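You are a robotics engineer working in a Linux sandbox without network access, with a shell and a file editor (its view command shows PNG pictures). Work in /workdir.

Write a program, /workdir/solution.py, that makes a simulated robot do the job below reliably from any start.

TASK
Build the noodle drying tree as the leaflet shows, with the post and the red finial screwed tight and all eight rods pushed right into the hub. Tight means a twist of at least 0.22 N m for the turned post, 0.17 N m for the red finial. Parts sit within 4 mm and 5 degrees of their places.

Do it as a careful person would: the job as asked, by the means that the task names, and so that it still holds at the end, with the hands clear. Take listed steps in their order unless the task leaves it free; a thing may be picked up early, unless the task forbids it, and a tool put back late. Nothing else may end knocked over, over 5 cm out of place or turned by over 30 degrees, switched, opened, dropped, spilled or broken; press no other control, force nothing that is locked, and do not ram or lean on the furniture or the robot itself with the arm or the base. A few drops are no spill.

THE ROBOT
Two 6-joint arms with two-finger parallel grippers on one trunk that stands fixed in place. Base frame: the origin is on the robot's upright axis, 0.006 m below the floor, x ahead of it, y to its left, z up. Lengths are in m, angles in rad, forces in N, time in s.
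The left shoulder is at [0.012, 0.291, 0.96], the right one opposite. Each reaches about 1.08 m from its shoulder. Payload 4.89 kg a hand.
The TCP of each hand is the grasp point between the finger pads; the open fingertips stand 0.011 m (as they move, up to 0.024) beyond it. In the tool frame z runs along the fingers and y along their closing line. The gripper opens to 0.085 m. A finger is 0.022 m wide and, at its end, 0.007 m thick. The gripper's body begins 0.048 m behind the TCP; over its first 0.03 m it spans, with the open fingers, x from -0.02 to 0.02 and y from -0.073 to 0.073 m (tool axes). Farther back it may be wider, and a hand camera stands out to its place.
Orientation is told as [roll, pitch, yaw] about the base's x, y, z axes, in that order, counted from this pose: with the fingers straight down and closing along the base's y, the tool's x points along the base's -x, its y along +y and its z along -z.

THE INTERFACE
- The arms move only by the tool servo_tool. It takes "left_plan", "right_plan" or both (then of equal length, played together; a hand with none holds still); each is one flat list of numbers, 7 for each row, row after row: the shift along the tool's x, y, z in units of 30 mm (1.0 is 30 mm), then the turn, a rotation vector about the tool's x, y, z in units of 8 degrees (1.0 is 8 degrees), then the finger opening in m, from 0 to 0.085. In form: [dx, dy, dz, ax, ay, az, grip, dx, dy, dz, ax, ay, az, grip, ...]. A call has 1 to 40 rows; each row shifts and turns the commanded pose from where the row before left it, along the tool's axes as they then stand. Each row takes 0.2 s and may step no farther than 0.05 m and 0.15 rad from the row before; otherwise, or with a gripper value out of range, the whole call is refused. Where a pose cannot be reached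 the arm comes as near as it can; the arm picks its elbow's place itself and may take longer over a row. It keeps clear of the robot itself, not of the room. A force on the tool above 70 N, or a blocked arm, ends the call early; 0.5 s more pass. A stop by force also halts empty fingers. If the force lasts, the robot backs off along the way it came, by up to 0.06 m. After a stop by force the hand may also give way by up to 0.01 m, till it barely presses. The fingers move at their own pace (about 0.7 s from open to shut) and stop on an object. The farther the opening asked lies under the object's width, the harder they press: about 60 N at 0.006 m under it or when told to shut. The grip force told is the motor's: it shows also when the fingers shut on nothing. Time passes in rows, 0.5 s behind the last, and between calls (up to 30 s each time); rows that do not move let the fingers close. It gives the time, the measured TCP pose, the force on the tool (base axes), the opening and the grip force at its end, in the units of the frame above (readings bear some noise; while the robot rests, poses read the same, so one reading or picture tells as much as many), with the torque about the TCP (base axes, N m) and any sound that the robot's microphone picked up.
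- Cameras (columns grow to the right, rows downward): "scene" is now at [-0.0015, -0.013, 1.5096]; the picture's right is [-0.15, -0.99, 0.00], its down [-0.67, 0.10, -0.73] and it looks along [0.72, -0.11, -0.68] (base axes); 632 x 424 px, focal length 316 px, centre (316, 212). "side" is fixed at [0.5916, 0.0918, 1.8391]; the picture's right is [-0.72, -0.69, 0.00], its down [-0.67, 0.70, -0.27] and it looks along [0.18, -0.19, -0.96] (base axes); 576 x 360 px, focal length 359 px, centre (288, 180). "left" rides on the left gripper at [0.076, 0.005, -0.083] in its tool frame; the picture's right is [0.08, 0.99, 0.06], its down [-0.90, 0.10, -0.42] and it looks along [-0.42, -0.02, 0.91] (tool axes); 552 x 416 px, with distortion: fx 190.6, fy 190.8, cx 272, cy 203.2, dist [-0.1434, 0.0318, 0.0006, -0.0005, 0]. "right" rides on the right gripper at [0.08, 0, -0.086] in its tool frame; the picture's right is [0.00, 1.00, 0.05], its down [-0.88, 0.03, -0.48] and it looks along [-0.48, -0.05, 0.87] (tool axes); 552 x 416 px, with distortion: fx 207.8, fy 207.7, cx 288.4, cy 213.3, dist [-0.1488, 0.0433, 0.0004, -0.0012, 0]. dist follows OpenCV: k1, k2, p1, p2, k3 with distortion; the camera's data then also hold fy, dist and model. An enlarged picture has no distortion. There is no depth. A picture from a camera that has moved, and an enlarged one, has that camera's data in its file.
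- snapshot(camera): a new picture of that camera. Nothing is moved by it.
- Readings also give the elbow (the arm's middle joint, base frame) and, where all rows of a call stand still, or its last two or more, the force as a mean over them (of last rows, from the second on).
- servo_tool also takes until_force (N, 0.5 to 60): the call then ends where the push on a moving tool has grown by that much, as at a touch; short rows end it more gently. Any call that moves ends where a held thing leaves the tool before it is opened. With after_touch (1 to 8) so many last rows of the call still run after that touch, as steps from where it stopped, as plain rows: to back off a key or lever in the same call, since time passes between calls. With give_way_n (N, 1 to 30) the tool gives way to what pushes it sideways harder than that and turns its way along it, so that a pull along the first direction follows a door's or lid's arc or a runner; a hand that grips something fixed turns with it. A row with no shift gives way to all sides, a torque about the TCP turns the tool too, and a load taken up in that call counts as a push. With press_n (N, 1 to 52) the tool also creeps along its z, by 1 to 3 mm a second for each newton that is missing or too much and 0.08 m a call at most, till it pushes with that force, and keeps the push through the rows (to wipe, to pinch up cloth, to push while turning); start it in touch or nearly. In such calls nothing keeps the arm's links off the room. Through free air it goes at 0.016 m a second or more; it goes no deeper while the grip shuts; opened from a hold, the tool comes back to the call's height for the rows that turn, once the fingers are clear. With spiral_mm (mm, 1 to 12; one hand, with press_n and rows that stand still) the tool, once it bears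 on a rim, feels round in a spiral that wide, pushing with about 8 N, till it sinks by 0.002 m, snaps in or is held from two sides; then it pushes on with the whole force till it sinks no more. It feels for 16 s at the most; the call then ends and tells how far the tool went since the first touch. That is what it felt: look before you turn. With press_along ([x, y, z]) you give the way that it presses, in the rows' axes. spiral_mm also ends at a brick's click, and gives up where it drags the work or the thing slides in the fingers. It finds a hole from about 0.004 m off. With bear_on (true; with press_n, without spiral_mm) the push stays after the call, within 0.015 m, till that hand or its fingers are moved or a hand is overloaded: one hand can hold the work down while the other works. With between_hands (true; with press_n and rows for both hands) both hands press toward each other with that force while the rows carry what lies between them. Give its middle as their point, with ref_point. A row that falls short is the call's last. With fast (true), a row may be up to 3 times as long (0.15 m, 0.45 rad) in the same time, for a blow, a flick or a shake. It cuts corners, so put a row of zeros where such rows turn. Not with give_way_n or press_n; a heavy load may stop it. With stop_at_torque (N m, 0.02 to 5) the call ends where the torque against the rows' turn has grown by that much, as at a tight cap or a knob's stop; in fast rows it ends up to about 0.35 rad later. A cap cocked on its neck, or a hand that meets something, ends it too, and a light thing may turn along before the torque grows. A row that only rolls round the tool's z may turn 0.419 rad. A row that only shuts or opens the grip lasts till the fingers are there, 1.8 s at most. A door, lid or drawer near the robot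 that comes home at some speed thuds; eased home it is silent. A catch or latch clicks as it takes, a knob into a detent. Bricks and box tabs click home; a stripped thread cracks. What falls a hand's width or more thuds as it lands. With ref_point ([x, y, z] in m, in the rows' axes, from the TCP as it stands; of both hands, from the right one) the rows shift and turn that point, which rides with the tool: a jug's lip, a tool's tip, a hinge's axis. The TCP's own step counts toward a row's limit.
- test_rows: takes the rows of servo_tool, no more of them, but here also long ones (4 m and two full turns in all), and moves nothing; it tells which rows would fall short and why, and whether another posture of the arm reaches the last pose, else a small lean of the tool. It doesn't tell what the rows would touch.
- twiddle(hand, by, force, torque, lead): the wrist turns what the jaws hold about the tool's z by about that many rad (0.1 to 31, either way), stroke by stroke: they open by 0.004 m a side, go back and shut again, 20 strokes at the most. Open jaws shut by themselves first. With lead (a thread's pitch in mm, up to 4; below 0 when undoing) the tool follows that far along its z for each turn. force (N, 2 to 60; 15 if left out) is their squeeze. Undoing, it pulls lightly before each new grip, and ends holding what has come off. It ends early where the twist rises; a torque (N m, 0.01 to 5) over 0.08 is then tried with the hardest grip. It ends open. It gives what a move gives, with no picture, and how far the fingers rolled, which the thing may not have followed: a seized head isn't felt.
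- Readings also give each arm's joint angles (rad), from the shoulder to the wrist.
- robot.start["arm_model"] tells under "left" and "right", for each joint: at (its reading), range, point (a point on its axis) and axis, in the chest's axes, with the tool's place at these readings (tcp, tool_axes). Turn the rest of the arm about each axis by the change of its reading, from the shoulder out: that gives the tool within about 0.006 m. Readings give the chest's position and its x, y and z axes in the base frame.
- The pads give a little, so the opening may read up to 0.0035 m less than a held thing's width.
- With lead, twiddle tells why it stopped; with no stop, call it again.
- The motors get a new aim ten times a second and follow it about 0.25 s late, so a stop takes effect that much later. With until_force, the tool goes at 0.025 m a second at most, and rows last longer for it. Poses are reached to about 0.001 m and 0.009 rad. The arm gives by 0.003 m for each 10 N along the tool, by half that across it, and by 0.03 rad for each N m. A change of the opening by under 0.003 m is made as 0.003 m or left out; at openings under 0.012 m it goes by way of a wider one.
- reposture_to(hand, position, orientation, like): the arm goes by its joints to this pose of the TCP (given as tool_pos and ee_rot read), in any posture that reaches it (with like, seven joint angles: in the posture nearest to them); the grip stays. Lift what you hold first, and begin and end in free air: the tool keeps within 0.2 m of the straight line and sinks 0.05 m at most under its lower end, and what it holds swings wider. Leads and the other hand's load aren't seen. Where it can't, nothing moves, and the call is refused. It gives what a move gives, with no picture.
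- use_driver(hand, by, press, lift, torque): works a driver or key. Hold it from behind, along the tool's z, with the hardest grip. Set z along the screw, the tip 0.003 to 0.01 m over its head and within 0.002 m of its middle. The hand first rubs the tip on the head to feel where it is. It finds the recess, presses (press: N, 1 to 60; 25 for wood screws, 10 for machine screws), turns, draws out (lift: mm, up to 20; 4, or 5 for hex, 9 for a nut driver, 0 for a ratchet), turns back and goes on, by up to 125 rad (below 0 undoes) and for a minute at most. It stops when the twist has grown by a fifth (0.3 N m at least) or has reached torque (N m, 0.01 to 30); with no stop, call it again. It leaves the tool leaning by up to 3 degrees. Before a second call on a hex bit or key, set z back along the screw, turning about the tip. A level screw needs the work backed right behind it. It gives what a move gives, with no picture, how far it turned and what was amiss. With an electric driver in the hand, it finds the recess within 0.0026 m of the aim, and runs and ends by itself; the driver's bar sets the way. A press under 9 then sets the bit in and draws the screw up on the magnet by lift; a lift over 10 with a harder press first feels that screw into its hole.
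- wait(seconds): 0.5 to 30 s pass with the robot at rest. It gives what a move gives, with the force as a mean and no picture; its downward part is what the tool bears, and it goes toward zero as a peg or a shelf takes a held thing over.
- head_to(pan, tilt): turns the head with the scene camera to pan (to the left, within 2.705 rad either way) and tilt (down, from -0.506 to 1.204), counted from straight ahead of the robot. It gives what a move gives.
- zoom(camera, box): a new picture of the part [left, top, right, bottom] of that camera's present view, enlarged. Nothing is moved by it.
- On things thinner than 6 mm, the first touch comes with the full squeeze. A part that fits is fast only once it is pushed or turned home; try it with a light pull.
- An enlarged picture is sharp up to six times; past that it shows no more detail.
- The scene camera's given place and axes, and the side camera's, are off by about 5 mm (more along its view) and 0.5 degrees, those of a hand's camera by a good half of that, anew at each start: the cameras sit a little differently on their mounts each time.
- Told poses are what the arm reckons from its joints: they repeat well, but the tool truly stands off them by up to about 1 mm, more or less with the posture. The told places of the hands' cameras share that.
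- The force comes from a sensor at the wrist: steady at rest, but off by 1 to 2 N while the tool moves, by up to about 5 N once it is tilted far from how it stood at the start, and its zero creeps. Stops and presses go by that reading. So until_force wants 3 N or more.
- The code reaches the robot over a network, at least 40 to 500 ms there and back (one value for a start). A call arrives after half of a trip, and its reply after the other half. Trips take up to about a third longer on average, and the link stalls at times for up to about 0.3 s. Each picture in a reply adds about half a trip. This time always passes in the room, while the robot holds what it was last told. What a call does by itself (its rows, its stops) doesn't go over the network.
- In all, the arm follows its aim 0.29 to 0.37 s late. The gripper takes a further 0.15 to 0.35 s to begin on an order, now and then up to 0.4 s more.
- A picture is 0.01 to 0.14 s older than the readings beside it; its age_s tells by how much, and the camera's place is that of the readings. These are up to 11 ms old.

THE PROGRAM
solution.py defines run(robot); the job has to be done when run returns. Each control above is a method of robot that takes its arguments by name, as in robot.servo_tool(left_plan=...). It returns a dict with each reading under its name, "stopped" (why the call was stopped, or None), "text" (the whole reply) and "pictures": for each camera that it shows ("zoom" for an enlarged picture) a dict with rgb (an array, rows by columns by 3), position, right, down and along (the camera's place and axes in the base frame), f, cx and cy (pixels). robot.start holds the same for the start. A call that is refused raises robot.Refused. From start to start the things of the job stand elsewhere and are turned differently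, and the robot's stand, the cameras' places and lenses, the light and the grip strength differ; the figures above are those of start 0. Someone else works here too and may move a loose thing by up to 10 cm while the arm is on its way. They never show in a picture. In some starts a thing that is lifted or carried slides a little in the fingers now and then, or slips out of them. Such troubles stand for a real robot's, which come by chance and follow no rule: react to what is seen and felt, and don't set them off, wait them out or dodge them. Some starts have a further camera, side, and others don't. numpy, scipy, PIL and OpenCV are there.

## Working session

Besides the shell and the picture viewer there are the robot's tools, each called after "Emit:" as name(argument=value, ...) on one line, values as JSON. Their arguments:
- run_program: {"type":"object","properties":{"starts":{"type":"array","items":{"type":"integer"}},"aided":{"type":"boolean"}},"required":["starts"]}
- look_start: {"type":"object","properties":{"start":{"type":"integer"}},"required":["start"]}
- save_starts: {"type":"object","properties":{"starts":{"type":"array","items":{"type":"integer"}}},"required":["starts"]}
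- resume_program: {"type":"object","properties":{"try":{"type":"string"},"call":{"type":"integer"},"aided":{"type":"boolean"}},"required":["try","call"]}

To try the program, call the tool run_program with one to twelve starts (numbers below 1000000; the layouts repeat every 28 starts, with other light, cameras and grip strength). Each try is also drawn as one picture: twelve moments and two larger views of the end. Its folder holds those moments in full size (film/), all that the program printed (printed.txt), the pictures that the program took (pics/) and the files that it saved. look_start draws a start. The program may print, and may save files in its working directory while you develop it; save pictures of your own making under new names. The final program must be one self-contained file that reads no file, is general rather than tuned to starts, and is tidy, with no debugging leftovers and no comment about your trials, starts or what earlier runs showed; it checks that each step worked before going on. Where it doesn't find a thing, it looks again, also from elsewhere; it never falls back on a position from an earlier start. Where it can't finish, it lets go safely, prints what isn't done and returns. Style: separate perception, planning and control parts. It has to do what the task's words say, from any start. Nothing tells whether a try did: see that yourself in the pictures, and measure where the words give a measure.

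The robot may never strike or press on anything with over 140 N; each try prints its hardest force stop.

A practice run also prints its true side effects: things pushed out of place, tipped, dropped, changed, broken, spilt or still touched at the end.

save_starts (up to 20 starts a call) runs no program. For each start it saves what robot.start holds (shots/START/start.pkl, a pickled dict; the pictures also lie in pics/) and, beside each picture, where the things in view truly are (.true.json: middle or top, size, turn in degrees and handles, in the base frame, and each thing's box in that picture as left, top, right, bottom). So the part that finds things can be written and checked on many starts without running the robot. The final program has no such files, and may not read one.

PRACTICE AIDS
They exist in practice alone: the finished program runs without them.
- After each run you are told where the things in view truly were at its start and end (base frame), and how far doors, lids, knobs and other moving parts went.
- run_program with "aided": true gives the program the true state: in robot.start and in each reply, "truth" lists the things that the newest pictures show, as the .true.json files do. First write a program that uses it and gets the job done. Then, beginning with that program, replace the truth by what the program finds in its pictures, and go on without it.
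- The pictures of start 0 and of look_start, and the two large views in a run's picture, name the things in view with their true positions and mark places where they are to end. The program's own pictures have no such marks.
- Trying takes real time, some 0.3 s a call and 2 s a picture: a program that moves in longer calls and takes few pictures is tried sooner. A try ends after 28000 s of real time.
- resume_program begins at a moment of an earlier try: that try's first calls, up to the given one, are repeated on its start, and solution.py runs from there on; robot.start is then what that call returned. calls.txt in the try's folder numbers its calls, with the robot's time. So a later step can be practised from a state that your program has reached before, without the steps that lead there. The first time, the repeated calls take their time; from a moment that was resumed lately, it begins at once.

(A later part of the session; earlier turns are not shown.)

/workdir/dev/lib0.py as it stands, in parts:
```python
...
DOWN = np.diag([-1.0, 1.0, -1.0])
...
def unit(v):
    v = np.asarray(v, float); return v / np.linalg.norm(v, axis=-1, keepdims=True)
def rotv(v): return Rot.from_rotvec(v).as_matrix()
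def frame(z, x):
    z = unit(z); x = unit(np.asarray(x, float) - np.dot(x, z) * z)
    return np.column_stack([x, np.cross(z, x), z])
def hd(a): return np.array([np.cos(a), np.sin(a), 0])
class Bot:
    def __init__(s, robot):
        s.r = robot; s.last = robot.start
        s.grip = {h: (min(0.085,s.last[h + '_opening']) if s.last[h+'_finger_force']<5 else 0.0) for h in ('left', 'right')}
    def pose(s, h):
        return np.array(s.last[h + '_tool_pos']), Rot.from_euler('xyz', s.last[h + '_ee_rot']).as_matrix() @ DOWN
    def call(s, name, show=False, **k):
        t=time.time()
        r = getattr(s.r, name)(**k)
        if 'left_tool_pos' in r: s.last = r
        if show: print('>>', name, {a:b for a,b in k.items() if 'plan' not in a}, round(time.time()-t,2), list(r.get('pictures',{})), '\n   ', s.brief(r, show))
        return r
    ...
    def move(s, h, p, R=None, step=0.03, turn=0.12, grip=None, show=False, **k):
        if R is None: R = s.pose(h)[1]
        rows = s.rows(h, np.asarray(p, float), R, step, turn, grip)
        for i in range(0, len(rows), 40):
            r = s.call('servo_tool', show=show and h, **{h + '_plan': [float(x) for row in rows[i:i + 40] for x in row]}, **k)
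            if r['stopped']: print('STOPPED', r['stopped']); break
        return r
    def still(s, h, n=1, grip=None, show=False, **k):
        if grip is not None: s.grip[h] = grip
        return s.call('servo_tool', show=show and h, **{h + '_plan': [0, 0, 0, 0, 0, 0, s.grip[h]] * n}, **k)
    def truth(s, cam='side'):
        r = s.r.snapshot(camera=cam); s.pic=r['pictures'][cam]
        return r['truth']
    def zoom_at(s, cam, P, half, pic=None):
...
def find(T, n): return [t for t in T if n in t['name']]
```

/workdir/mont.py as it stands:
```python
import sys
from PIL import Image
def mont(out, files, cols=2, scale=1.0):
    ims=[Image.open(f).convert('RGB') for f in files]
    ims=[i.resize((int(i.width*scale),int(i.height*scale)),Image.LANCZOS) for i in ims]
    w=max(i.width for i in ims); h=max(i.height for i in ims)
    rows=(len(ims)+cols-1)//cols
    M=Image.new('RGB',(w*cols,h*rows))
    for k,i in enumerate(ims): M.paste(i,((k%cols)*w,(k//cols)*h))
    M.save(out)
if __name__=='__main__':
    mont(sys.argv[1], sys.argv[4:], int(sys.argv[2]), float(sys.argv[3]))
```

```bash
cd /workdir; D=$(ls -d runs/* | tail -1); cat $D/printed.txt; ls $D/pics | grep png
```

```text
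{'name': 'turned post', 'centre': [0.711, 0.337, 0.765], 'size': [0.042, 0.042, 0.231], 'yaw': 78.0, 'tilt': 91, 'foot_top_z': [0.738, 0.792]}
>> servo_tool {} 1.15 [] 
    clock: 2.9 | tool_pos: [0.7741, 0.1837, 0.8814] | ee_rot: [0.002, 0.0, 0.002] | ft_force: [0.2, -0.6, -0.7] | moment: [0.07, 0.02, 0.0] | opening: 0.0851 | finger_force: 0.1 | left joints allow a turn about the tool's z of: [3.142, -2.793]
{'stopped': None, 'clock': 2.9, 'left_tool_pos': [0.7741, 0.1837, 0.8814], 'left_ee_rot': [0.002, 0.0, 0.002], 'left_ft_force': [0.2, -0.6, -0.7], 'left_moment': [0.07, 0.02, 0.0], 'left_opening': 0.0851, 'left_finger_force': 0.1, 'left_joint angles': [0.141, 0.721, 0.0, 1.258, 1.979, 1.573, 0.141], 'left_elbow': [0.3371, 0.3738, 1.2788], 'right_tool_pos': [0.594, -0.1432, 1.0537], 'right_ee_rot': [0.0, 0.0, 0.0], 'right_ft_force': [-0.2, 0.3, -0.3], 'right_moment': [-0.05, -0.02, 0.0], 'right_opening': 0.0851, 'right_finger_force': 0.1, 'right_joint angles': [0.253, 0.243, 0.0, 1.525, 1.768, 1.573, 0.253], 'right_elbow': [0.157, -0.3879, 1.3731], "left joints allow a turn about the tool's z of": [3.142, -2.793], 'chest position': [-0.0, -0.0001, 0.9599], 'chest axes': [[1.0, -0.0001, -0.0001], [0.0001, 1.0, 0.0001], [0.0001, -0.0001, 1.0]], 'head pan, tilt': [0.255, 0.782]}
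snap 0.5154526233673096 {'stopped': None, 'text': 'taken', 'taken': ''} {'position': array([0.698 , 0.1842, 0.9603]), 'right': array([0.0916, 0.9949, 0.0419]), 'down': array([ 0.9118, -0.1007,  0.3981]), 'along': array([ 0.4003,  0.0017, -0.9164]), 'f': 193.7, 'cx': 288.1, 'cy': 211.8, 'fy': 193.8, 'dist': array([-0.122 ,  0.0355, -0.0004, -0.0007,  0.    ]), 'model': 'radial', 'age_s': 0.127}
zoom 0.3570435047149658 {'stopped': None, 'text': '7.02 times; it has an f, cx and cy of its own', '7.02 times; it has an f, cx and cy of its own': ''} {'position': array([0.6979, 0.1844, 0.9605]), 'right': array([0.0916, 0.9949, 0.0415]), 'down': array([ 0.9114, -0.1006,  0.399 ]), 'along': array([ 0.4011,  0.0012, -0.916 ]), 'f': 1359.7, 'cx': 283.5, 'cy': 238.9, 'age_s': 0.118}
>> servo_tool {} 0.74 [] 
    clock: 5.0 | tool_pos: [0.7115, 0.3381, 0.8862] | ee_rot: [-0.002, -0.004, 0.002] | ft_force: [0.6, -0.7, -0.5] | moment: [0.11, 0.09, 0.01] | opening: 0.0851 | finger_force: 0.1 | left joints allow a turn about the tool's z of: [2.967, -3.142]
>> servo_tool {} 1.24 [] 
    clock: 7.8 | tool_pos: [0.7664, -0.0306, 0.842] | ee_rot: [0.0, -0.463, -0.005] | ft_force: [-0.1, -1.4, 0.9] | moment: [0.18, 0.05, 0.04] | opening: 0.0851 | finger_force: 0.1 | right joints allow a turn about the tool's z of: [2.618, -3.316]
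>> servo_tool {} 2.12 [] 
    clock: 13.4 | tool_pos: [0.8448, -0.0613, 0.8291] | ee_rot: [0.0, 0.846, -2.67] | ft_force: [-1.9, -2.3, 1.0] | moment: [0.12, -0.08, 0.05] | opening: 0.0851 | finger_force: 0.1 | right joints allow a turn about the tool's z of: [0.0, -5.934]
>> servo_tool {} 0.64 [] 
    clock: 15.3 | tool_pos: [0.8448, -0.0612, 0.829] | ee_rot: [0.002, 0.846, -2.668] | ft_force: [-1.8, -2.1, 1.1] | mean force: [-1.92, -2.24, 1.06] | moment: [0.1, -0.06, 0.03] | opening: 0.012 | finger_force: 0.0 | right joints allow a turn about the tool's z of: [0.0, -5.934]
>> servo_tool {} 1.16 [] 
    clock: 18.4 | tool_pos: [0.5999, -0.1992, 1.0011] | ee_rot: [0.0, 0.785, -1.578] | ft_force: [-1.7, -1.7, -1.3] | moment: [0.25, -0.17, -0.16] | opening: 0.012 | finger_force: 0.0 | right joints allow a turn about the tool's z of: [1.571, -4.363]
>> servo_tool {} 0.89 [] 
    clock: 20.6 | tool_pos: [0.5985, 0.2006, 1.0] | ee_rot: [0.002, 0.0, -0.007] | ft_force: [0.7, -0.7, -0.8] | moment: [0.1, 0.1, 0.0] | opening: 0.0851 | finger_force: 0.1 | left joints allow a turn about the tool's z of: [3.142, -2.793]
>> head_to {'pan': 0.3, 'tilt': 0.6} 0.47 [] 
    clock: 22.1 | left_tool_pos: [0.5987, 0.2008, 0.9999] | left_ee_rot: [0.0, 0.002, -0.007] | left_ft_force: [0.8, -0.7, -0.7] | left_moment: [0.11, 0.12, 0.01] | left_opening: 0.0851 | left_finger_force: 0.1 | right_tool_pos: [0.5998, -0.199, 1.0009] | right_ee_rot: [-0.005, 0.783, -1.578] | right_ft_force: [-1.4, -2.2, -1.1] | right_moment: [0.27, -0.16, -0.15] | right_opening: 0.012 | right_finger_force: 1.1
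{'position': array([1.2000e-03, 2.6900e-02, 1.5227e+00]), 'right': array([ 0.2946, -0.9556,  0.    ]), 'down': array([-0.5409, -0.1668, -0.8244]), 'along': array([ 0.7878,  0.2429, -0.566 ]), 'f': 320.5, 'cx': 316.0, 'cy': 212.0, 'age_s': 0.11}
000_left.png
000_right.png
000_scene.png
000_side.png
002_left.png
003_zoom.png
005_left.png
006_zoom.png
009_right.png
010_zoom.png
013_right.png
014_zoom.png
016_right.png
020_scene.png
021_zoom.png
022_scene.png
023_zoom.png
025_scene.png
```

```bash
cd /workdir; P=runs/003_start16/pics; python3 mont.py tmp/a.png 3 1 $P/{002_left,003_zoom,005_left,010_zoom,013_right,014_zoom,016_right,021_zoom,023_zoom}.png
```

```text
(no output)
```

View /workdir/tmp/a.png

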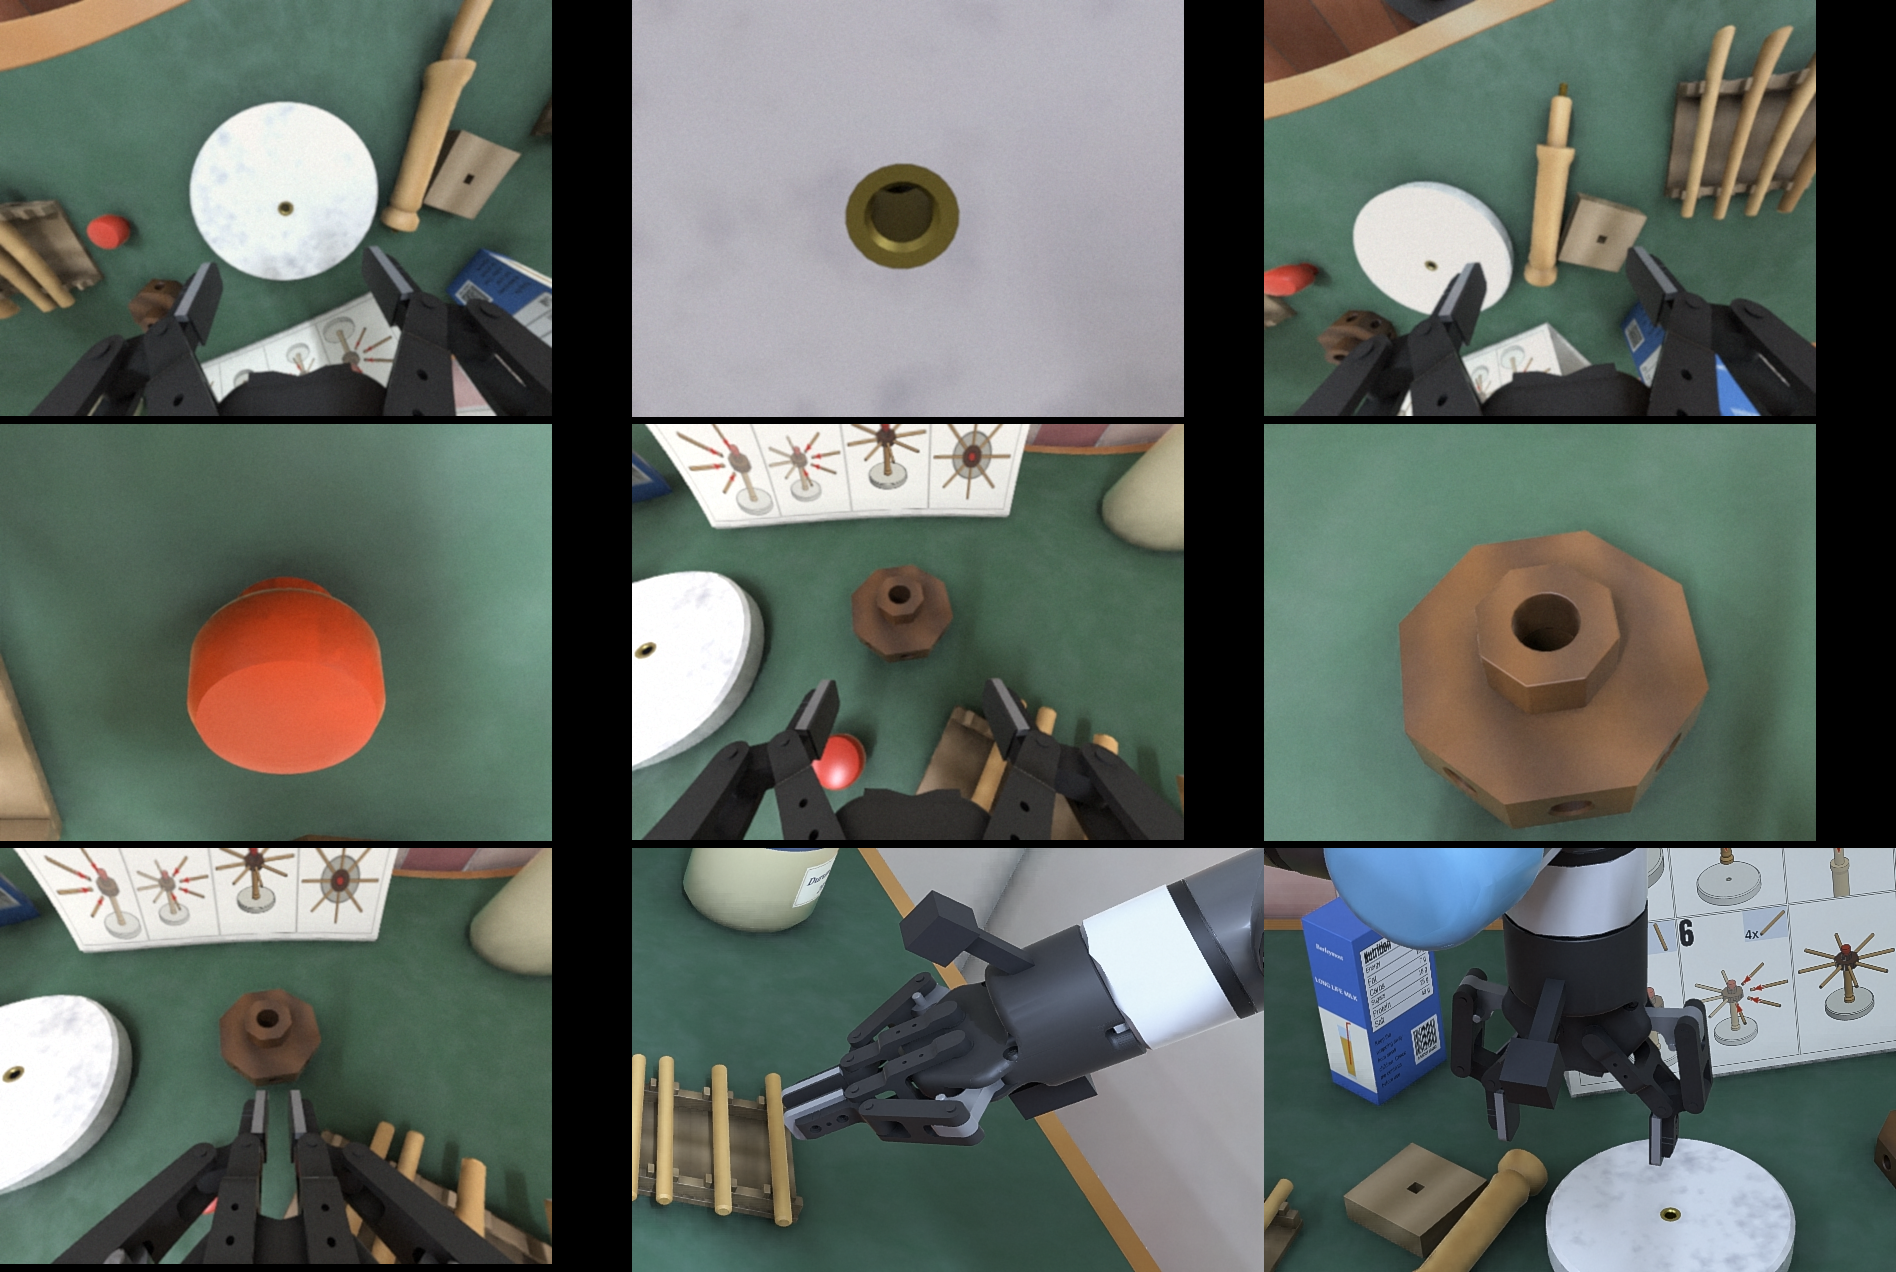

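```bash
cd /workdir; cat > dev/kin0.py <<'EOF'
import numpy as np
def ik(side, p, R, branch=1):
    m = 1 if side=='left' else -1
    p=np.array(p,float)*[1,m,1]; M=np.diag([1,m,1.]); R=M@R@M
    z=R[:,2]; W=p-0.2421*z-[0.06,0.42,0.96]
    r=np.hypot(W[0],W[1]); h=np.arctan2(W[1],W[0])+np.arcsin(0.134/r)
    u=np.array([np.cos(h),np.sin(h),0]); v=np.array([-u[1],u[0],0])
    a6=np.cross(z,v); s=np.linalg.norm(a6); a6=a6/s*branch
    phi=np.arctan2(-a6[2],a6@u)
    q6=np.arctan2(s*branch,-z@v)
    P=W-0.1*a6; x,y=P@u,P[2]
    c=(x*x+y*y-0.425**2-0.392**2)/(2*.425*.392)
    if c>1: return None
    q4=np.arccos(c); q2=np.arctan2(x,y)-np.arctan2(.392*np.sin(q4),.425+.392*c)
    q7=np.arctan2(a6@R[:,1],-a6@R[:,0])
    return np.array([-h,q2,0,q4,q2+q4-phi,q6,q7])
EOF
cat > tmp/t.py <<'EOF'
import pickle,sys,json,cv2
sys.path.insert(0,'dev')
from lib0 import *; from kin0 import *
st=pickle.load(open('shots/16/start.pkl','rb'))
def fk(m,q):
    p=np.array(m['tcp']);R=np.array(m['tool_axes']).T
    for i in range(6,-1,-1):
        if i==2: continue
        Q=rotv(unit(m['axis'][i])*(q[i]-m['at'][i])); p=m['point'][i]+Q@(p-m['point'][i]);R=Q@R
    return p+[0,0,.96],R
rng=np.random.default_rng(0)
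for side in('left','right'):
    m=st['arm_model'][side]
    for k in range(3):
        q=np.array(m['at'])+rng.normal(size=7)*.4;q[2]=0
        p,R=fk(m,q);print(q.round(3),ik(side,p,R).round(3))
c=json.load(open('runs/003_start16/pics/005_left.json'))
def un(c,uv,z):
    K=np.array([[c['f'],0,c['cx']],[0,c.get('fy',c['f']),c['cy']],[0,0,1]])
    x=cv2.undistortPointsIter(np.array([[uv]],float),K,np.array(c.get('dist',[0]*5),float),None,None,(3,50,1e-9))[0,0]
    d=x[0]*np.array(c['right'])+x[1]*np.array(c['down'])+np.array(c['along'])
    return np.array(c['position'])+d*(z-c['position'][2])/d[2]
a=un(c,(300,87),.765);b=un(c,(277,276),.765);print(a,b,np.degrees(np.arctan2(*(a-b)[1::-1])))
for s in range(20):
    try: st=pickle.load(open(f'shots/{s}/start.pkl','rb'))
    except: continue
    print(s,st['chest position'],st['left_joint angles'],st['right_joint angles'],[ (round(p['f']),p['rgb'].shape[1]) for p in st['pictures'].values()], st['pictures']['scene']['position'])
EOF
python3 tmp/t.py
```

```text
[-0.084  0.037  0.     1.677  1.512  1.716  0.389] [-0.084  0.037  0.     1.677  1.512  1.716 -0.389]
[ 0.245 -0.192  0.     1.386  1.743  0.641 -0.221] [ 0.245 -0.192  0.     1.386  1.743  0.641  0.22 ]
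[-0.633 -0.204  0.     1.509  1.891  1.988 -0.184] [-0.632 -0.203  0.     1.509  1.891  1.988  0.184]
[ 0.8   -0.023  0.     1.887  1.805  1.274 -0.115] [ 0.8   -0.024  0.     1.887  1.805  1.274  0.116]
[0.071 0.331 0.    1.442 1.704 1.788 0.339] [ 0.071  0.331  0.     1.442  1.704  1.788 -0.339]
[ 0.396 -0.019  0.     1.839  2.365  1.068  0.859] [ 0.396 -0.019  0.     1.839  2.365  1.068 -0.859]
[0.6003658  0.36119488 0.765     ] [0.81498872 0.31555091 0.765     ] 167.99375135597688
0 [0.0, -0.0, 0.96] [0.354, 0.201, 0.0, 1.482, 1.682, 1.571, 0.354] [-0.236, -0.258, 0.0, 1.948, 1.689, 1.573, -0.237] [(316, 632), (208, 552), (191, 552), (359, 576)] [-1.5000e-03 -1.3000e-02  1.5096e+00]
1 [-0.0001, 0.0001, 0.9601] [0.014, 0.201, 0.0, 1.665, 1.868, 1.571, 0.014] [0.099, 0.11, 0.0, 1.66, 1.77, 1.571, 0.099] [(277, 632), (200, 552), (175, 552), (411, 576)] [-0.0029  0.0026  1.5054]
2 [0.0001, -0.0002, 0.9601] [0.288, 0.141, 0.0, 1.628, 1.77, 1.571, 0.288] [-0.019, 0.133, 0.0, 1.672, 1.806, 1.571, -0.017] [(291, 632), (180, 552), (174, 552), (458, 576)] [-9.0000e-04 -1.3000e-03  1.5088e+00]
3 [-0.0, -0.0001, 0.96] [0.086, 0.183, 0.0, 1.562, 1.745, 1.571, 0.084] [0.143, 0.03, 0.0, 1.899, 1.93, 1.571, 0.143] [(260, 632), (157, 552), (192, 552), (494, 576)] [-1.2000e-03 -2.5000e-03  1.5084e+00]
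4 [-0.0, -0.0, 0.96] [-0.024, 0.267, 0.0, 1.639, 1.909, 1.571, -0.028] [-0.103, 0.267, 0.0, 1.396, 1.663, 1.569, -0.103] [(318, 632), (177, 552), (178, 552), (400, 576)] [-0.0018  0.0023  1.5073]
5 [-0.0, 0.0, 0.96] [-0.813, -0.216, 0.0, 2.101, 1.883, 1.571, -0.812] [-0.007, 0.044, 0.0, 1.649, 1.695, 1.567, 0.0] [(309, 632), (203, 552), (199, 552), (489, 576)] [-7.0000e-04 -3.4000e-03  1.5094e+00]
6 [-0.0001, -0.0, 0.9601] [0.297, 0.185, 0.0, 1.731, 1.918, 1.574, 0.297] [-0.138, 0.155, 0.0, 1.672, 1.829, 1.569, -0.138] [(243, 632), (154, 552), (182, 552), (383, 576)] [-0.0026 -0.0043  1.506 ]
7 [-0.0003, 0.0001, 0.9599] [-0.154, 0.164, 0.0, 1.745, 1.911, 1.571, -0.155] [0.129, 0.298, 0.0, 1.641, 1.939, 1.571, 0.129] [(274, 632), (175, 552), (169, 552), (384, 576)] [-0.0023  0.0093  1.5071]
8 [-0.0001, -0.0, 0.96] [0.168, 0.192, 0.0, 1.529, 1.721, 1.571, 0.168] [0.155, 0.017, 0.0, 1.826, 1.841, 1.573, 0.155] [(265, 632), (178, 552), (204, 552), (343, 576)] [-1.2000e-03  1.0300e-02  1.5095e+00]
9 [-0.0, -0.0001, 0.96] [0.138, 0.134, 0.0, 1.527, 1.662, 1.571, 0.138] [-0.059, 0.286, 0.0, 1.466, 1.754, 1.571, -0.061] [(249, 632), (168, 552), (198, 552), (422, 576)] [-0.002   0.0043  1.5069]
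10 [-0.0, 0.0002, 0.96] [0.188, 0.045, 0.0, 1.77, 1.815, 1.571, 0.188] [0.223, 0.129, 0.0, 1.845, 1.974, 1.571, 0.225] [(261, 632), (195, 552), (259, 552), (393, 576)] [-0.0018  0.0053  1.5075]
11 [0.0001, -0.0003, 0.96] [0.419, 0.304, 0.0, 1.536, 1.84, 1.571, 0.419] [-0.483, -0.145, 0.0, 1.946, 1.801, 1.571, -0.483] [(240, 632), (178, 552), (183, 552), (455, 576)] [-1.300e-03 -2.280e-02  1.514e+00]
13 [0.0, -0.0001, 0.9599] [-0.445, -0.033, 0.0, 1.817, 1.785, 1.571, -0.445] [0.417, 0.288, 0.0, 1.491, 1.775, 1.569, 0.415] [(305, 632), (201, 552), (185, 552), (383, 576)] [-0.0078  0.0297  1.5063]
14 [-0.0, -0.0001, 0.96] [0.225, 0.094, 0.0, 1.768, 1.862, 1.571, 0.225] [0.04, -0.124, 0.0, 1.791, 1.667, 1.571, 0.04] [(284, 632), (190, 552), (191, 552), (488, 576)] [-2.8000e-03 -1.3000e-03  1.5055e+00]
15 [0.0, -0.0002, 0.9599] [-0.323, 0.166, 0.0, 1.651, 1.817, 1.571, -0.323] [0.126, 0.36, 0.0, 1.52, 1.88, 1.571, 0.127] [(268, 632), (214, 552), (188, 552), (335, 576)] [-0.0034  0.0103  1.5054]
16 [-0.0001, 0.0, 0.9599] [-0.134, 0.089, 0.0, 1.635, 1.726, 1.571, -0.133] [0.253, 0.243, 0.0, 1.525, 1.768, 1.571, 0.253] [(320, 632), (216, 552), (194, 552), (272, 576)] [-0.0047  0.0212  1.5069]
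17 [-0.0, 0.0001, 0.96] [-0.169, 0.208, 0.0, 1.731, 1.941, 1.569, -0.168] [0.321, 0.393, 0.0, 1.445, 1.843, 1.571, 0.319] [(249, 632), (200, 552), (198, 552), (428, 576)] [-0.0056  0.0185  1.5043]
18 [-0.0, 0.0001, 0.9599] [-0.101, 0.349, 0.0, 1.471, 1.82, 1.571, -0.101] [0.154, 0.253, 0.0, 1.506, 1.759, 1.571, 0.154] [(268, 632), (209, 552), (193, 552), (395, 576)] [-0.0018  0.0122  1.5089]
19 [-0.0001, 0.0, 0.9599] [0.0, 0.138, 0.0, 1.674, 1.813, 1.571, -0.002] [0.248, 0.087, 0.0, 1.607, 1.695, 1.571, 0.248] [(245, 632), (201, 552), (192, 552), (305, 576)] [-0.0019  0.0127  1.5087]
```

```bash
cd /workdir; sed -i 's/q7=np.arctan2(a6@R\[:,1\]/q7=np.arctan2(-a6@R[:,1]/' dev/kin0.py
cat > dev/e2.py <<'EOF'
def run(robot):
    b = Bot(robot); T = robot.start['truth']
    foot = np.array(find(T,'foot')[0]['centre']); pc=np.array(find(T,'turned')[0]['centre'])
    top=hd(np.radians(168)); g=pc+top*0.018; g[2]=0.7465+0.026
    R=frame([0,0,-1],top)
    b.move('left', g+[0,0,0.08], R, grip=0.055)
    b.zoom_at('left', pc, 0.10)
    b.move('left', g, R, step=0.01, show=True)
    b.still('left', grip=0.0, show=True)
    b.move('left', g+[0,0,0.1], R, show=True)
    b.call('wait', seconds=0.5, show='left')
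    print(find(b.truth('left'),'turned'))
    a=unit([0,-1,1]); zl=unit([0,-1,-1]); H=np.array([0.72,0.1,0.98])
    b.move('right', [0.62,-0.2,1.15])
    print(ik('left',H,frame(zl,a)))
    b.move('left', H, frame([0,0,-1],[0,-1,0]), show=True)
    b.zoom_at('scene', H, 0.09); b.zoom_at('scene', H+[0,-0.07,0], 0.035, b.r.snapshot(camera='scene')['pictures']['scene']);b.zoom_at('scene', H+[0,0.10,0], 0.035)
    b.move('left', H, frame(zl,a), show=True)
    G=H+a*0.062
    Rr=frame(-a,[-1,0,0]); print(ik('right',G,Rr))
    b.move('right', G+a*0.08, Rr, grip=0.045, show=True)
    b.zoom_at('right', G, 0.05); b.zoom_at('left', G, 0.05); b.zoom_at('scene', G, 0.12)
    b.move('right', G, Rr, step=0.01, show=True, until_force=8)
    b.still('right', grip=0.0, show=True)
    b.zoom_at('scene', G, 0.12)
    b.still('left', grip=0.06, show=True)
    b.move('left', H-zl*0.1, show=True)
    b.move('left', [0.6,0.45,1.05], frame(zl,a))
    b.move('right', foot+[0,0,0.016+0.196+0.03], DOWN, show=True)
    print(find(b.truth('right'),'turned'))
    b.zoom_at('right', foot+[0,0,0.04], 0.05)
    b.zoom_at('scene', foot+[0,0,0.04], 0.05)
EOF
cat dev/lib0.py dev/kin0.py dev/e2.py > solution.py
```

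```text
(no output)
```

Emit:
run_program(starts=[16], aided=true)

```text
start 16: the program ran to its end; ended at 35 s after 37 calls; force stops 0; side effects: tree post is still touched; picture: runs/004_start16/film.png
truly, at the start (base frame, m): marble foot middle [0.774, 0.184, 0.762], turned -60.0 degrees; eight-sided hub middle [0.925, -0.012, 0.769], turned -100.0 degrees; drying rod middle [0.664, 0.636, 0.771], turned 89.0 degrees; drying rod middle [0.663, 0.591, 0.771], turned 89.0 degrees; drying rod middle [0.663, 0.545, 0.771], turned 89.0 degrees; drying rod middle [0.655, 0.5, 0.771], turned 89.0 degrees; drying rod middle [0.803, -0.135, 0.771], turned 88.0 degrees; drying rod middle [0.806, -0.161, 0.771], turned 89.0 degrees; drying rod middle [0.805, -0.207, 0.771], turned 89.0 degrees; drying rod middle [0.805, -0.253, 0.771], turned 89.0 degrees; turned post middle [0.711, 0.337, 0.765], turned 78.0 degrees; red finial middle [0.786, -0.03, 0.762], turned -101.0 degrees; post block middle [0.763, 0.394, 0.759], turned -22.0 degrees; rod rest middle [0.806, -0.183, 0.759], turned -91.0 degrees; rod rest middle [0.663, 0.569, 0.759], turned -91.0 degrees; long life milk carton middle [0.938, 0.487, 0.831], turned 156.0 degrees
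truly, at the end (base frame, m): marble foot middle [0.774, 0.184, 0.762], turned -60.0 degrees; eight-sided hub middle [0.925, -0.012, 0.769], turned -100.0 degrees; drying rod middle [0.664, 0.636, 0.771], turned 89.0 degrees; drying rod middle [0.663, 0.591, 0.771], turned 89.0 degrees; drying rod middle [0.663, 0.545, 0.771], turned 89.0 degrees; drying rod middle [0.655, 0.5, 0.771], turned 89.0 degrees; drying rod middle [0.803, -0.135, 0.771], turned 88.0 degrees; drying rod middle [0.806, -0.161, 0.771], turned 89.0 degrees; drying rod middle [0.805, -0.207, 0.771], turned 89.0 degrees; drying rod middle [0.805, -0.253, 0.771], turned 89.0 degrees; turned post middle [0.76, 0.169, 0.929], turned 169.0 degrees; red finial middle [0.786, -0.03, 0.762], turned -101.0 degrees; rod rest middle [0.663, 0.569, 0.759], turned -91.0 degrees; post block middle [0.773, 0.403, 0.759], turned -28.0 degrees; leaflet middle [1.121, 0.164, 0.883], turned -63.0 degrees; long life milk carton middle [0.938, 0.487, 0.831], turned 156.0 degrees
05, 0.06, 0.0] | opening: 0.0299 | finger_force: 95.5 | left joints allow a turn about the tool's z of: [4.887, -1.222]
>> servo_tool {} 1.7 [] 
    clock: 17.4 | tool_pos: [0.7204, 0.1001, 0.9808] | ee_rot: [-0.01, 0.784, 1.564] | ft_force: [-0.7, -1.5, -1.9] | moment: [0.06, -0.01, 0.1] | opening: 0.0299 | finger_force: 95.3 | left joints allow a turn about the tool's z of: [4.538, -1.396]
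[0.24748375 0.6254775  0.         1.29229651 2.15800841 0.81542016
 0.34318095]
>> servo_tool {} 1.63 [] 
    clock: 19.7 | tool_pos: [0.7201, -0.0003, 1.0806] | ee_rot: [0.78, 0.005, 0.005] | ft_force: [-2.0, -1.4, -0.9] | moment: [0.16, -0.23, -0.22] | opening: 0.0453 | finger_force: 0.0 | right joints allow a turn about the tool's z of: [2.793, -3.316]
>> servo_tool {'until_force': 8} 3.47 [] 
    clock: 24.1 | tool_pos: [0.7203, 0.0568, 1.0237] | ee_rot: [0.783, -0.003, -0.005] | ft_force: [-2.0, -2.0, -1.3] | moment: [0.26, -0.22, -0.2] | opening: 0.0453 | finger_force: 0.6 | right joints allow a turn about the tool's z of: [2.618, -3.316]
>> servo_tool {} 1.63 [] 
    clock: 25.8 | tool_pos: [0.721, 0.0528, 1.0219] | ee_rot: [0.782, -0.005, -0.009] | ft_force: [-2.3, -9.7, -1.4] | mean force: [-2.03, -7.56, -1.65] | moment: [0.19, -0.18, -0.22] | opening: 0.0184 | finger_force: 95.5 | right joints allow a turn about the tool's z of: [2.618, -3.316]
>> servo_tool {} 1.5 [] 
    clock: 27.4 | tool_pos: [0.7204, 0.1006, 0.9805] | ee_rot: [-0.014, 0.785, 1.562] | ft_force: [-0.9, -0.8, -0.7] | mean force: [-0.87, 1.48, 0.1] | moment: [-0.02, -0.02, 0.12] | opening: 0.0607 | finger_force: 0.2 | left joints allow a turn about the tool's z of: [4.538, -1.396]
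>> servo_tool {} 1.42 [] 
    clock: 28.9 | tool_pos: [0.7205, 0.17, 1.0502] | ee_rot: [-0.014, 0.785, 1.562] | ft_force: [-0.5, -1.2, -0.5] | moment: [0.05, 0.01, 0.06] | opening: 0.0605 | finger_force: 0.0 | left joints allow a turn about the tool's z of: [4.363, -1.571]
>> servo_tool {} 2.55 [] 
    clock: 34.6 | tool_pos: [0.7608, 0.1531, 1.0094] | ee_rot: [0.192, -0.005, 0.002] | ft_force: [-0.7, -0.4, -0.5] | moment: [0.02, -0.1, -0.02] | opening: 0.0184 | finger_force: 96.0 | right hand out of reach, approached as far as the arm can: row 6 (row 6: the arm is stretched; short by 0.014 m and 0.07 rad) | right joints allow a turn about the tool's z of: [2.443, -3.491]
[{'name': 'turned post', 'centre': [0.76, 0.169, 0.929], 'size': [0.042, 0.042, 0.231], 'yaw': 169.0, 'tilt': 11, 'foot_top_z': [0.811, 1.047]}]
```

```bash
cd /workdir; D=$(ls -d runs/* | tail -1); head -c 2500 $D/printed.txt; ls $D/pics | grep png | tr '\n' ' '; tail -3 $D/calls.txt; python3 mont.py tmp/a.png 3 1 $(ls $D/pics/*zoom.png | tail -9)
```

```text
>> servo_tool {} 1.39 [] 
    clock: 5.2 | tool_pos: [0.6935, 0.34, 0.7731] | ee_rot: [-0.003, -0.004, -0.211] | ft_force: [-0.2, -0.9, -0.2] | moment: [0.11, -0.02, 0.01] | opening: 0.0552 | finger_force: 0.1 | left joints allow a turn about the tool's z of: [2.618, -3.316]
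>> servo_tool {} 1.49 [] 
    clock: 6.9 | tool_pos: [0.6935, 0.3405, 0.7728] | ee_rot: [-0.005, -0.004, -0.211] | ft_force: [-0.8, -0.5, -0.3] | mean force: [-0.31, -0.47, -0.27] | moment: [0.04, -0.25, 0.0] | opening: 0.0299 | finger_force: 95.4 | left joints allow a turn about the tool's z of: [2.618, -3.316]
>> servo_tool {} 1.46 [] 
    clock: 8.5 | tool_pos: [0.6934, 0.3406, 0.8723] | ee_rot: [0.003, 0.002, -0.202] | ft_force: [0.1, -0.4, -2.1] | moment: [0.06, 0.06, 0.0] | opening: 0.0299 | finger_force: 96.0 | left joints allow a turn about the tool's z of: [2.618, -3.316]
>> wait {'seconds': 0.5} 0.81 [] 
    clock: 9.5 | tool_pos: [0.6934, 0.3406, 0.8726] | ee_rot: [0.003, 0.002, -0.202] | ft_force: [0.0, 0.0, -2.6] | mean force: [-0.02, -0.26, -2.34] | moment: [0.01, 0.04, 0.0] | opening: 0.0299 | finger_force: 95.9
[{'name': 'turned post', 'centre': [0.711, 0.336, 0.865], 'size': [0.042, 0.042, 0.231], 'yaw': 78.0, 'tilt': 91, 'foot_top_z': [0.84, 0.891]}]
[0.02238394 0.52779508 0.         1.51495221 2.06512564 0.78564864
 1.60244672]
>> servo_tool {} 3.23 [] 
    clock: 14.8 | tool_pos: [0.7188, 0.1002, 0.9803] | ee_rot: [0.004, 0.002, 1.566] | ft_force: [0.4, -0.7, -2.1] | moment: [0.05, 0.06, 0.0] | opening: 0.0299 | finger_force: 95.5 | left joints allow a turn about the tool's z of: [4.887, -1.222]
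>> servo_tool {} 1.7 [] 
    clock: 17.4 | tool_pos: [0.7204, 0.1001, 0.9808] | ee_rot: [-0.01, 0.784, 1.564] | ft_force: [-0.7, -1.5, -1.9] | moment: [0.06, -0.01, 0.1] | opening: 0.0299 | finger_force: 95.3 | left joints allow a turn about the tool's z of: [4.538, -1.396]
[0.24748375 0.6254775  0.         1.29229651 2.15800841 0.81542016
 0.34318095]
>> servo_tool {} 1.63 [] 
    clock: 19.7 | tool_pos: [0.7201, -0.0003, 1.0806] | ee_rot: [0.78, 0.005, 0.005] | ft_force: [-2.0, -1.4, -0.9] | moment: [0.16, -0.23, -0.22] | opening: 0.0453 | finger_force: 0.0 | right joints allow a turn about the tool's z of: [2.793, -3.316]
>> servo_tool {'until_force': 8} 3.47 [] 
    clock: 24.1 | tool_pos: [0.7203, 0.0568, 1.0237] | ee_rot: [0.783, -0.003, -0.005] | ft_force: [-2.0, -2.0, -1.3] | moment: [0.26, -0.22, -0.2] | opening: 0.0453 | finger_force: 0.6 | right joints allow a tur000_left.png 000_right.png 000_scene.png 000_side.png 002_left.png 003_zoom.png 009_left.png 013_scene.png 014_zoom.png 015_scene.png 016_zoom.png 017_scene.png 018_zoom.png 021_right.png 022_zoom.png 023_left.png 024_zoom.png 025_scene.png 026_zoom.png 030_scene.png 031_zoom.png 037_right.png 038_right.png 039_zoom.png 040_scene.png 041_zoom.png 35 34.8 s zoom
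36 34.9 s snapshot
37 35.0 s zoom
```

View /workdir/tmp/a.png

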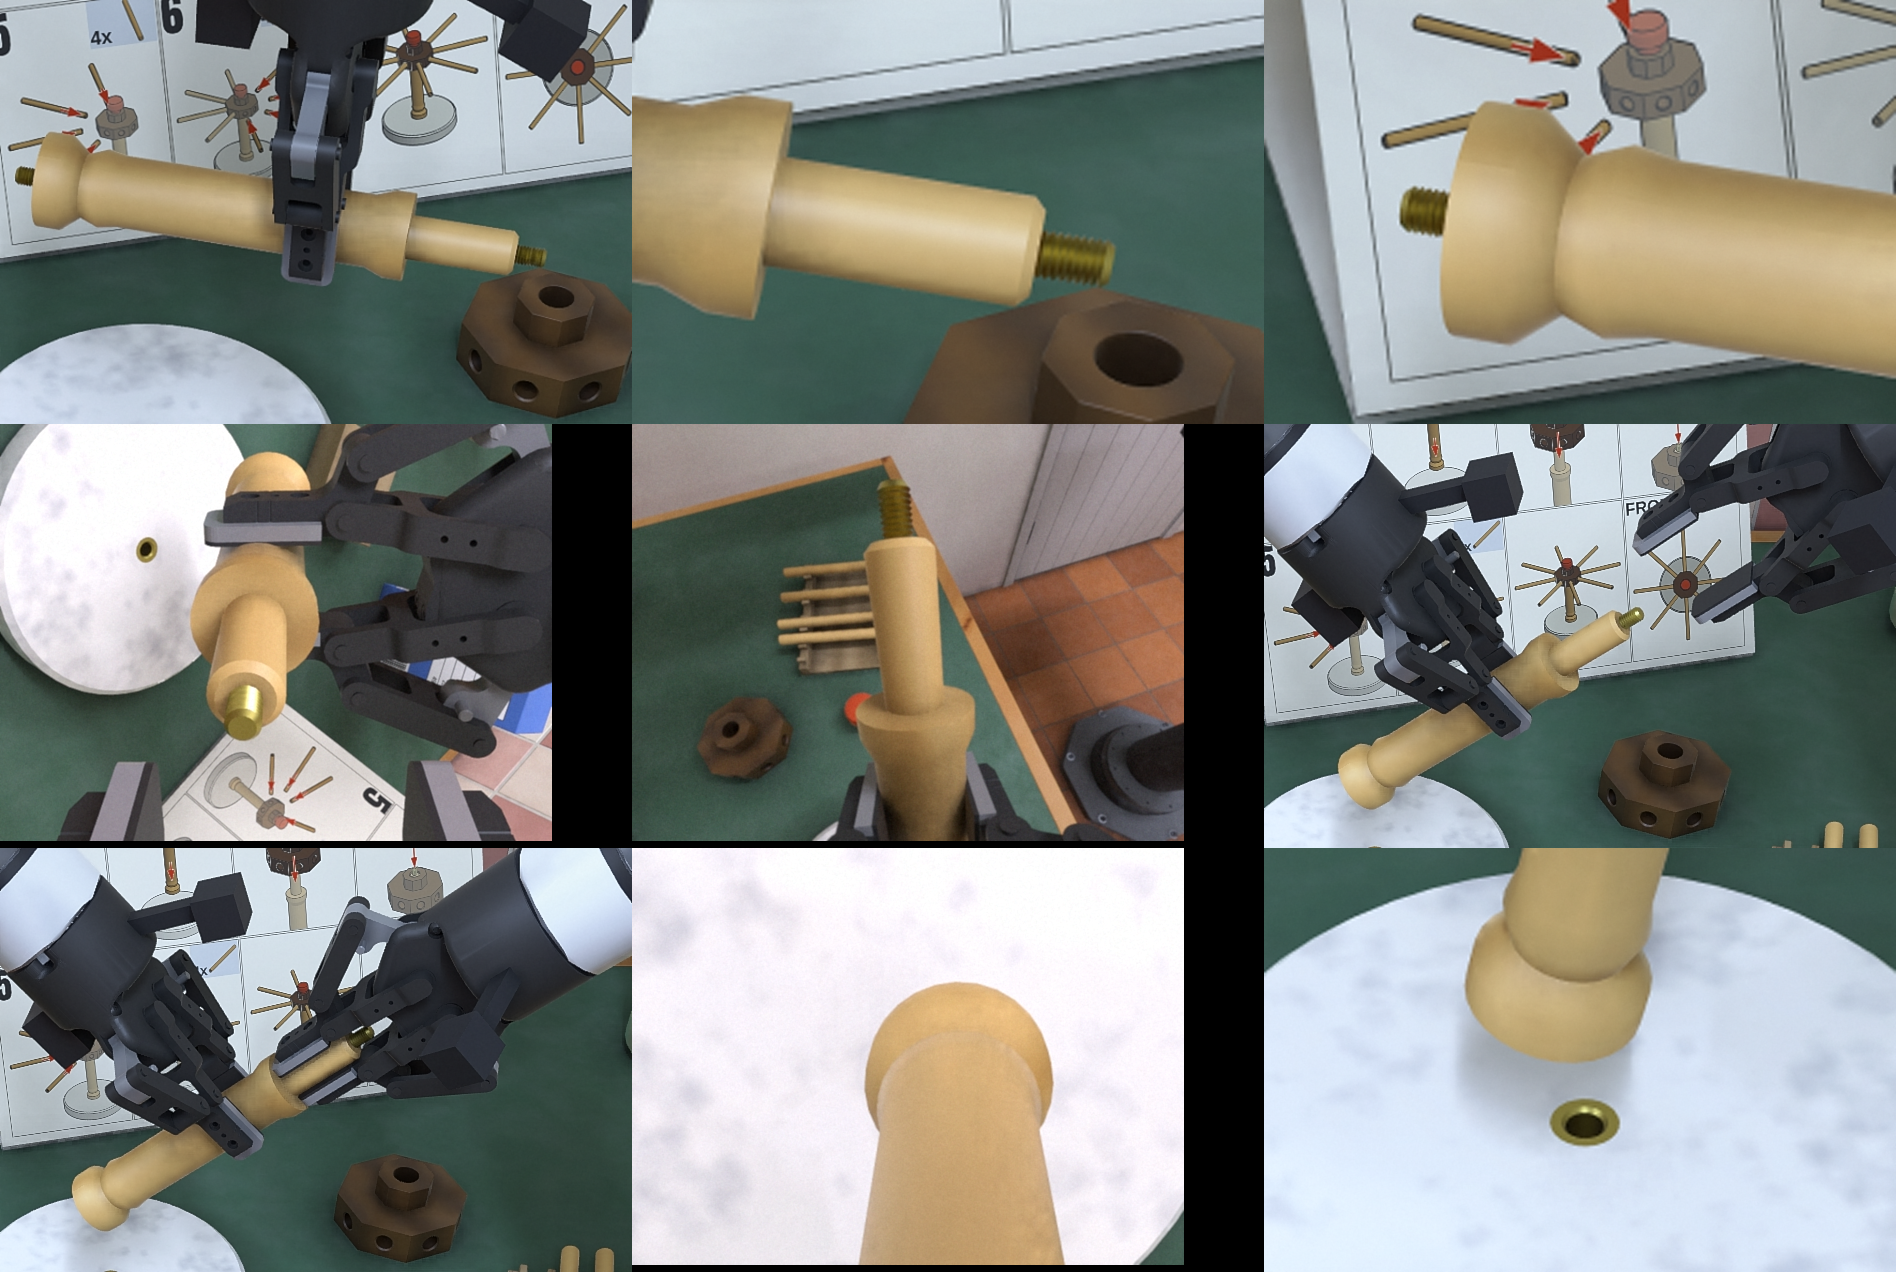

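```bash
cd /workdir; cat > dev/e3.py <<'EOF'
def run(robot):
    b = Bot(robot); b.call('wait',seconds=.5); b.grip={'left':0.06,'right':0.0}
    foot=np.array([0.774,0.184,0.762]); goal=np.array([0.69,0.08,0.762]); d=unit(goal-foot)
    b.move('right',[0.6,-0.25,1.1],DOWN)
    R=frame([0,0,-1],d)
    p=foot-d*0.118; p[2]=0.7465+0.03
    b.move('left',p+[0,0,0.1],R); b.move('left',p,R,step=0.015,show=True)
    for k in range(1,4):
        b.move('left',p+(goal-foot+d*0.014)*k/3,R,step=0.005,show=True)
    b.move('left',b.pose('left')[0]-d*0.01,R,show=True)
    b.move('left',b.pose('left')[0]+[0,0,0.1],R)
    print(find(b.truth('left'),'foot'))
EOF
sed -i 's/^        s.r = robot; s.last = robot.start$/        s.r = robot; s.last = robot.start if "left_tool_pos" in robot.start else robot.wait(seconds=0.5)/; s/for w in (.joint angles.,/for w in ("joints allow","joint angles",/' dev/lib0.py
cat dev/lib0.py dev/kin0.py dev/e3.py > solution.py
cat > last.sh <<'EOF'
D=$(ls -d runs/* | tail -1); echo $D; tail -1 $D/calls.txt
EOF
```

```text
(no output)
```

Emit:
resume_program(try="runs/004_start16", call=37, aided=true)

```text
start 16: the program ran to its end; ended at 57 s after 10 calls; force stops 0; side effects: tree post is still touched; picture: runs/005_start16/film.png
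truly, at the start (base frame, m): marble foot middle [0.774, 0.184, 0.762], turned -60.0 degrees; eight-sided hub middle [0.925, -0.012, 0.769], turned -100.0 degrees; drying rod middle [0.664, 0.636, 0.771], turned 89.0 degrees; drying rod middle [0.663, 0.591, 0.771], turned 89.0 degrees; drying rod middle [0.663, 0.545, 0.771], turned 89.0 degrees; drying rod middle [0.655, 0.5, 0.771], turned 89.0 degrees; drying rod middle [0.803, -0.135, 0.771], turned 88.0 degrees; drying rod middle [0.806, -0.161, 0.771], turned 89.0 degrees; drying rod middle [0.805, -0.207, 0.771], turned 89.0 degrees; drying rod middle [0.805, -0.253, 0.771], turned 89.0 degrees; turned post middle [0.711, 0.337, 0.765], turned 78.0 degrees; red finial middle [0.786, -0.03, 0.762], turned -101.0 degrees; post block middle [0.763, 0.394, 0.759], turned -22.0 degrees; rod rest middle [0.806, -0.183, 0.759], turned -91.0 degrees; rod rest middle [0.663, 0.569, 0.759], turned -91.0 degrees; long life milk carton middle [0.937, 0.489, 0.831], turned 156.0 degrees
truly, at the end (base frame, m): marble foot middle [0.688, 0.083, 0.762], turned -64.0 degrees; eight-sided hub middle [0.925, -0.012, 0.769], turned -100.0 degrees; drying rod middle [0.664, 0.636, 0.771], turned 89.0 degrees; drying rod middle [0.663, 0.591, 0.771], turned 89.0 degrees; drying rod middle [0.663, 0.545, 0.771], turned 89.0 degrees; drying rod middle [0.655, 0.5, 0.771], turned 89.0 degrees; drying rod middle [0.803, -0.135, 0.771], turned 88.0 degrees; drying rod middle [0.806, -0.161, 0.771], turned 89.0 degrees; drying rod middle [0.805, -0.207, 0.771], turned 89.0 degrees; drying rod middle [0.805, -0.253, 0.771], turned 89.0 degrees; turned post middle [0.598, -0.25, 1.018], turned 168.0 degrees; red finial middle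 [0.786, -0.03, 0.762], turned -101.0 degrees; post block middle [0.773, 0.403, 0.759], turned -28.0 degrees; leaflet middle [1.121, 0.164, 0.883], turned -63.0 degrees; rod rest middle [0.806, -0.183, 0.759], turned -91.0 degrees; long life milk carton middle [0.937, 0.489, 0.831], turned 156.0 degrees
>> servo_tool {} 1.36 [] 
    clock: 45.9 | tool_pos: [0.8485, 0.2758, 0.7762] | ee_rot: [0.0, 0.0, 0.888] | ft_force: [0.2, 0.3, -0.6] | moment: [-0.04, 0.02, 0.0] | opening: 0.0607 | finger_force: 0.0
>> servo_tool {} 2.27 [] 
    clock: 48.6 | tool_pos: [0.8194, 0.2412, 0.7773] | ee_rot: [-0.003, -0.012, 0.901] | ft_force: [8.1, 7.5, -0.1] | moment: [0.06, 0.19, 0.14] | opening: 0.0607 | finger_force: 1.1
>> servo_tool {} 2.72 [] 
    clock: 51.5 | tool_pos: [0.7865, 0.1996, 0.7778] | ee_rot: [-0.002, -0.003, 0.894] | ft_force: [7.0, 8.7, 2.7] | moment: [0.18, 0.01, 0.01] | opening: 0.0607 | finger_force: 2.4
>> servo_tool {} 2.68 [] 
    clock: 54.1 | tool_pos: [0.7547, 0.1609, 0.7769] | ee_rot: [0.002, 0.002, 0.887] | ft_force: [8.1, 9.1, 3.3] | moment: [0.13, -0.02, -0.03] | opening: 0.0607 | finger_force: 1.3
>> servo_tool {} 0.78 [] 
    clock: 55.0 | tool_pos: [0.7578, 0.1648, 0.7752] | ee_rot: [0.002, 0.012, 0.885] | ft_force: [-0.4, -0.5, 0.2] | moment: [0.05, -0.06, 0.0] | opening: 0.0607 | finger_force: 0.1
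[{'name': 'marble foot', 'centre': [0.688, 0.083, 0.762], 'size': [0.197, 0.197, 0.031], 'yaw': -64.0, 'tilt': 0, 'foot_top_z': [0.747, 0.778]}]
```

```bash
cd /workdir; cat > dev/e4.py <<'EOF'
def tr(b,*names,cam='scene'):
    T=b.truth(cam)
    print('   TRUTH',[(t['name'][-4:],t['centre'],t['yaw'],t['tilt']) for n in names for t in find(T,n)])
    return T
def run(robot):
    b = Bot(robot); b.call('wait',seconds=.5); b.grip={'left':0.06,'right':0.0}
    hole=np.array([0.688,0.083,0.778])
    b.move('left',[0.66,0.30,0.90],frame([0,-1,-1.0],[0,-1,0]))
    b.move('left',[0.68,0.23,0.83],frame([0,-1,-1.0],[-1,0,0]))
    b.move('right',hole+[0.003,0,0.26],DOWN)
    b.move('right',hole+[0.003,0,0.206],DOWN,show=True)
    tr(b,'turned','foot')
    b.zoom_at('left',hole+[0,0,.01],0.03)
    b.move('right',hole+[0.003,0,0.18],DOWN,step=0.002,until_force=4,show=True)
    tr(b,'turned','foot')
    b.still('right',n=10,press_n=10,spiral_mm=5,show=True)
    tr(b,'turned','foot')
    b.zoom_at('left',hole+[0,0,.01],0.03)
    for k in range(3):
        r=b.call('twiddle',hand='right',by=12.0,force=30,torque=0.35,lead=1.25,show='right')
        tr(b,'turned','foot')
        b.zoom_at('left',hole+[0,0,.01],0.03)
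    print({k:v for k,v in r.items() if k not in('text','truth','pictures') and 'left' not in k and 'right_' not in k})
EOF
cat dev/lib0.py dev/kin0.py dev/e4.py > solution.py; sh last.sh
```

```text
runs/005_start16
47 56.6 s snapshot
```

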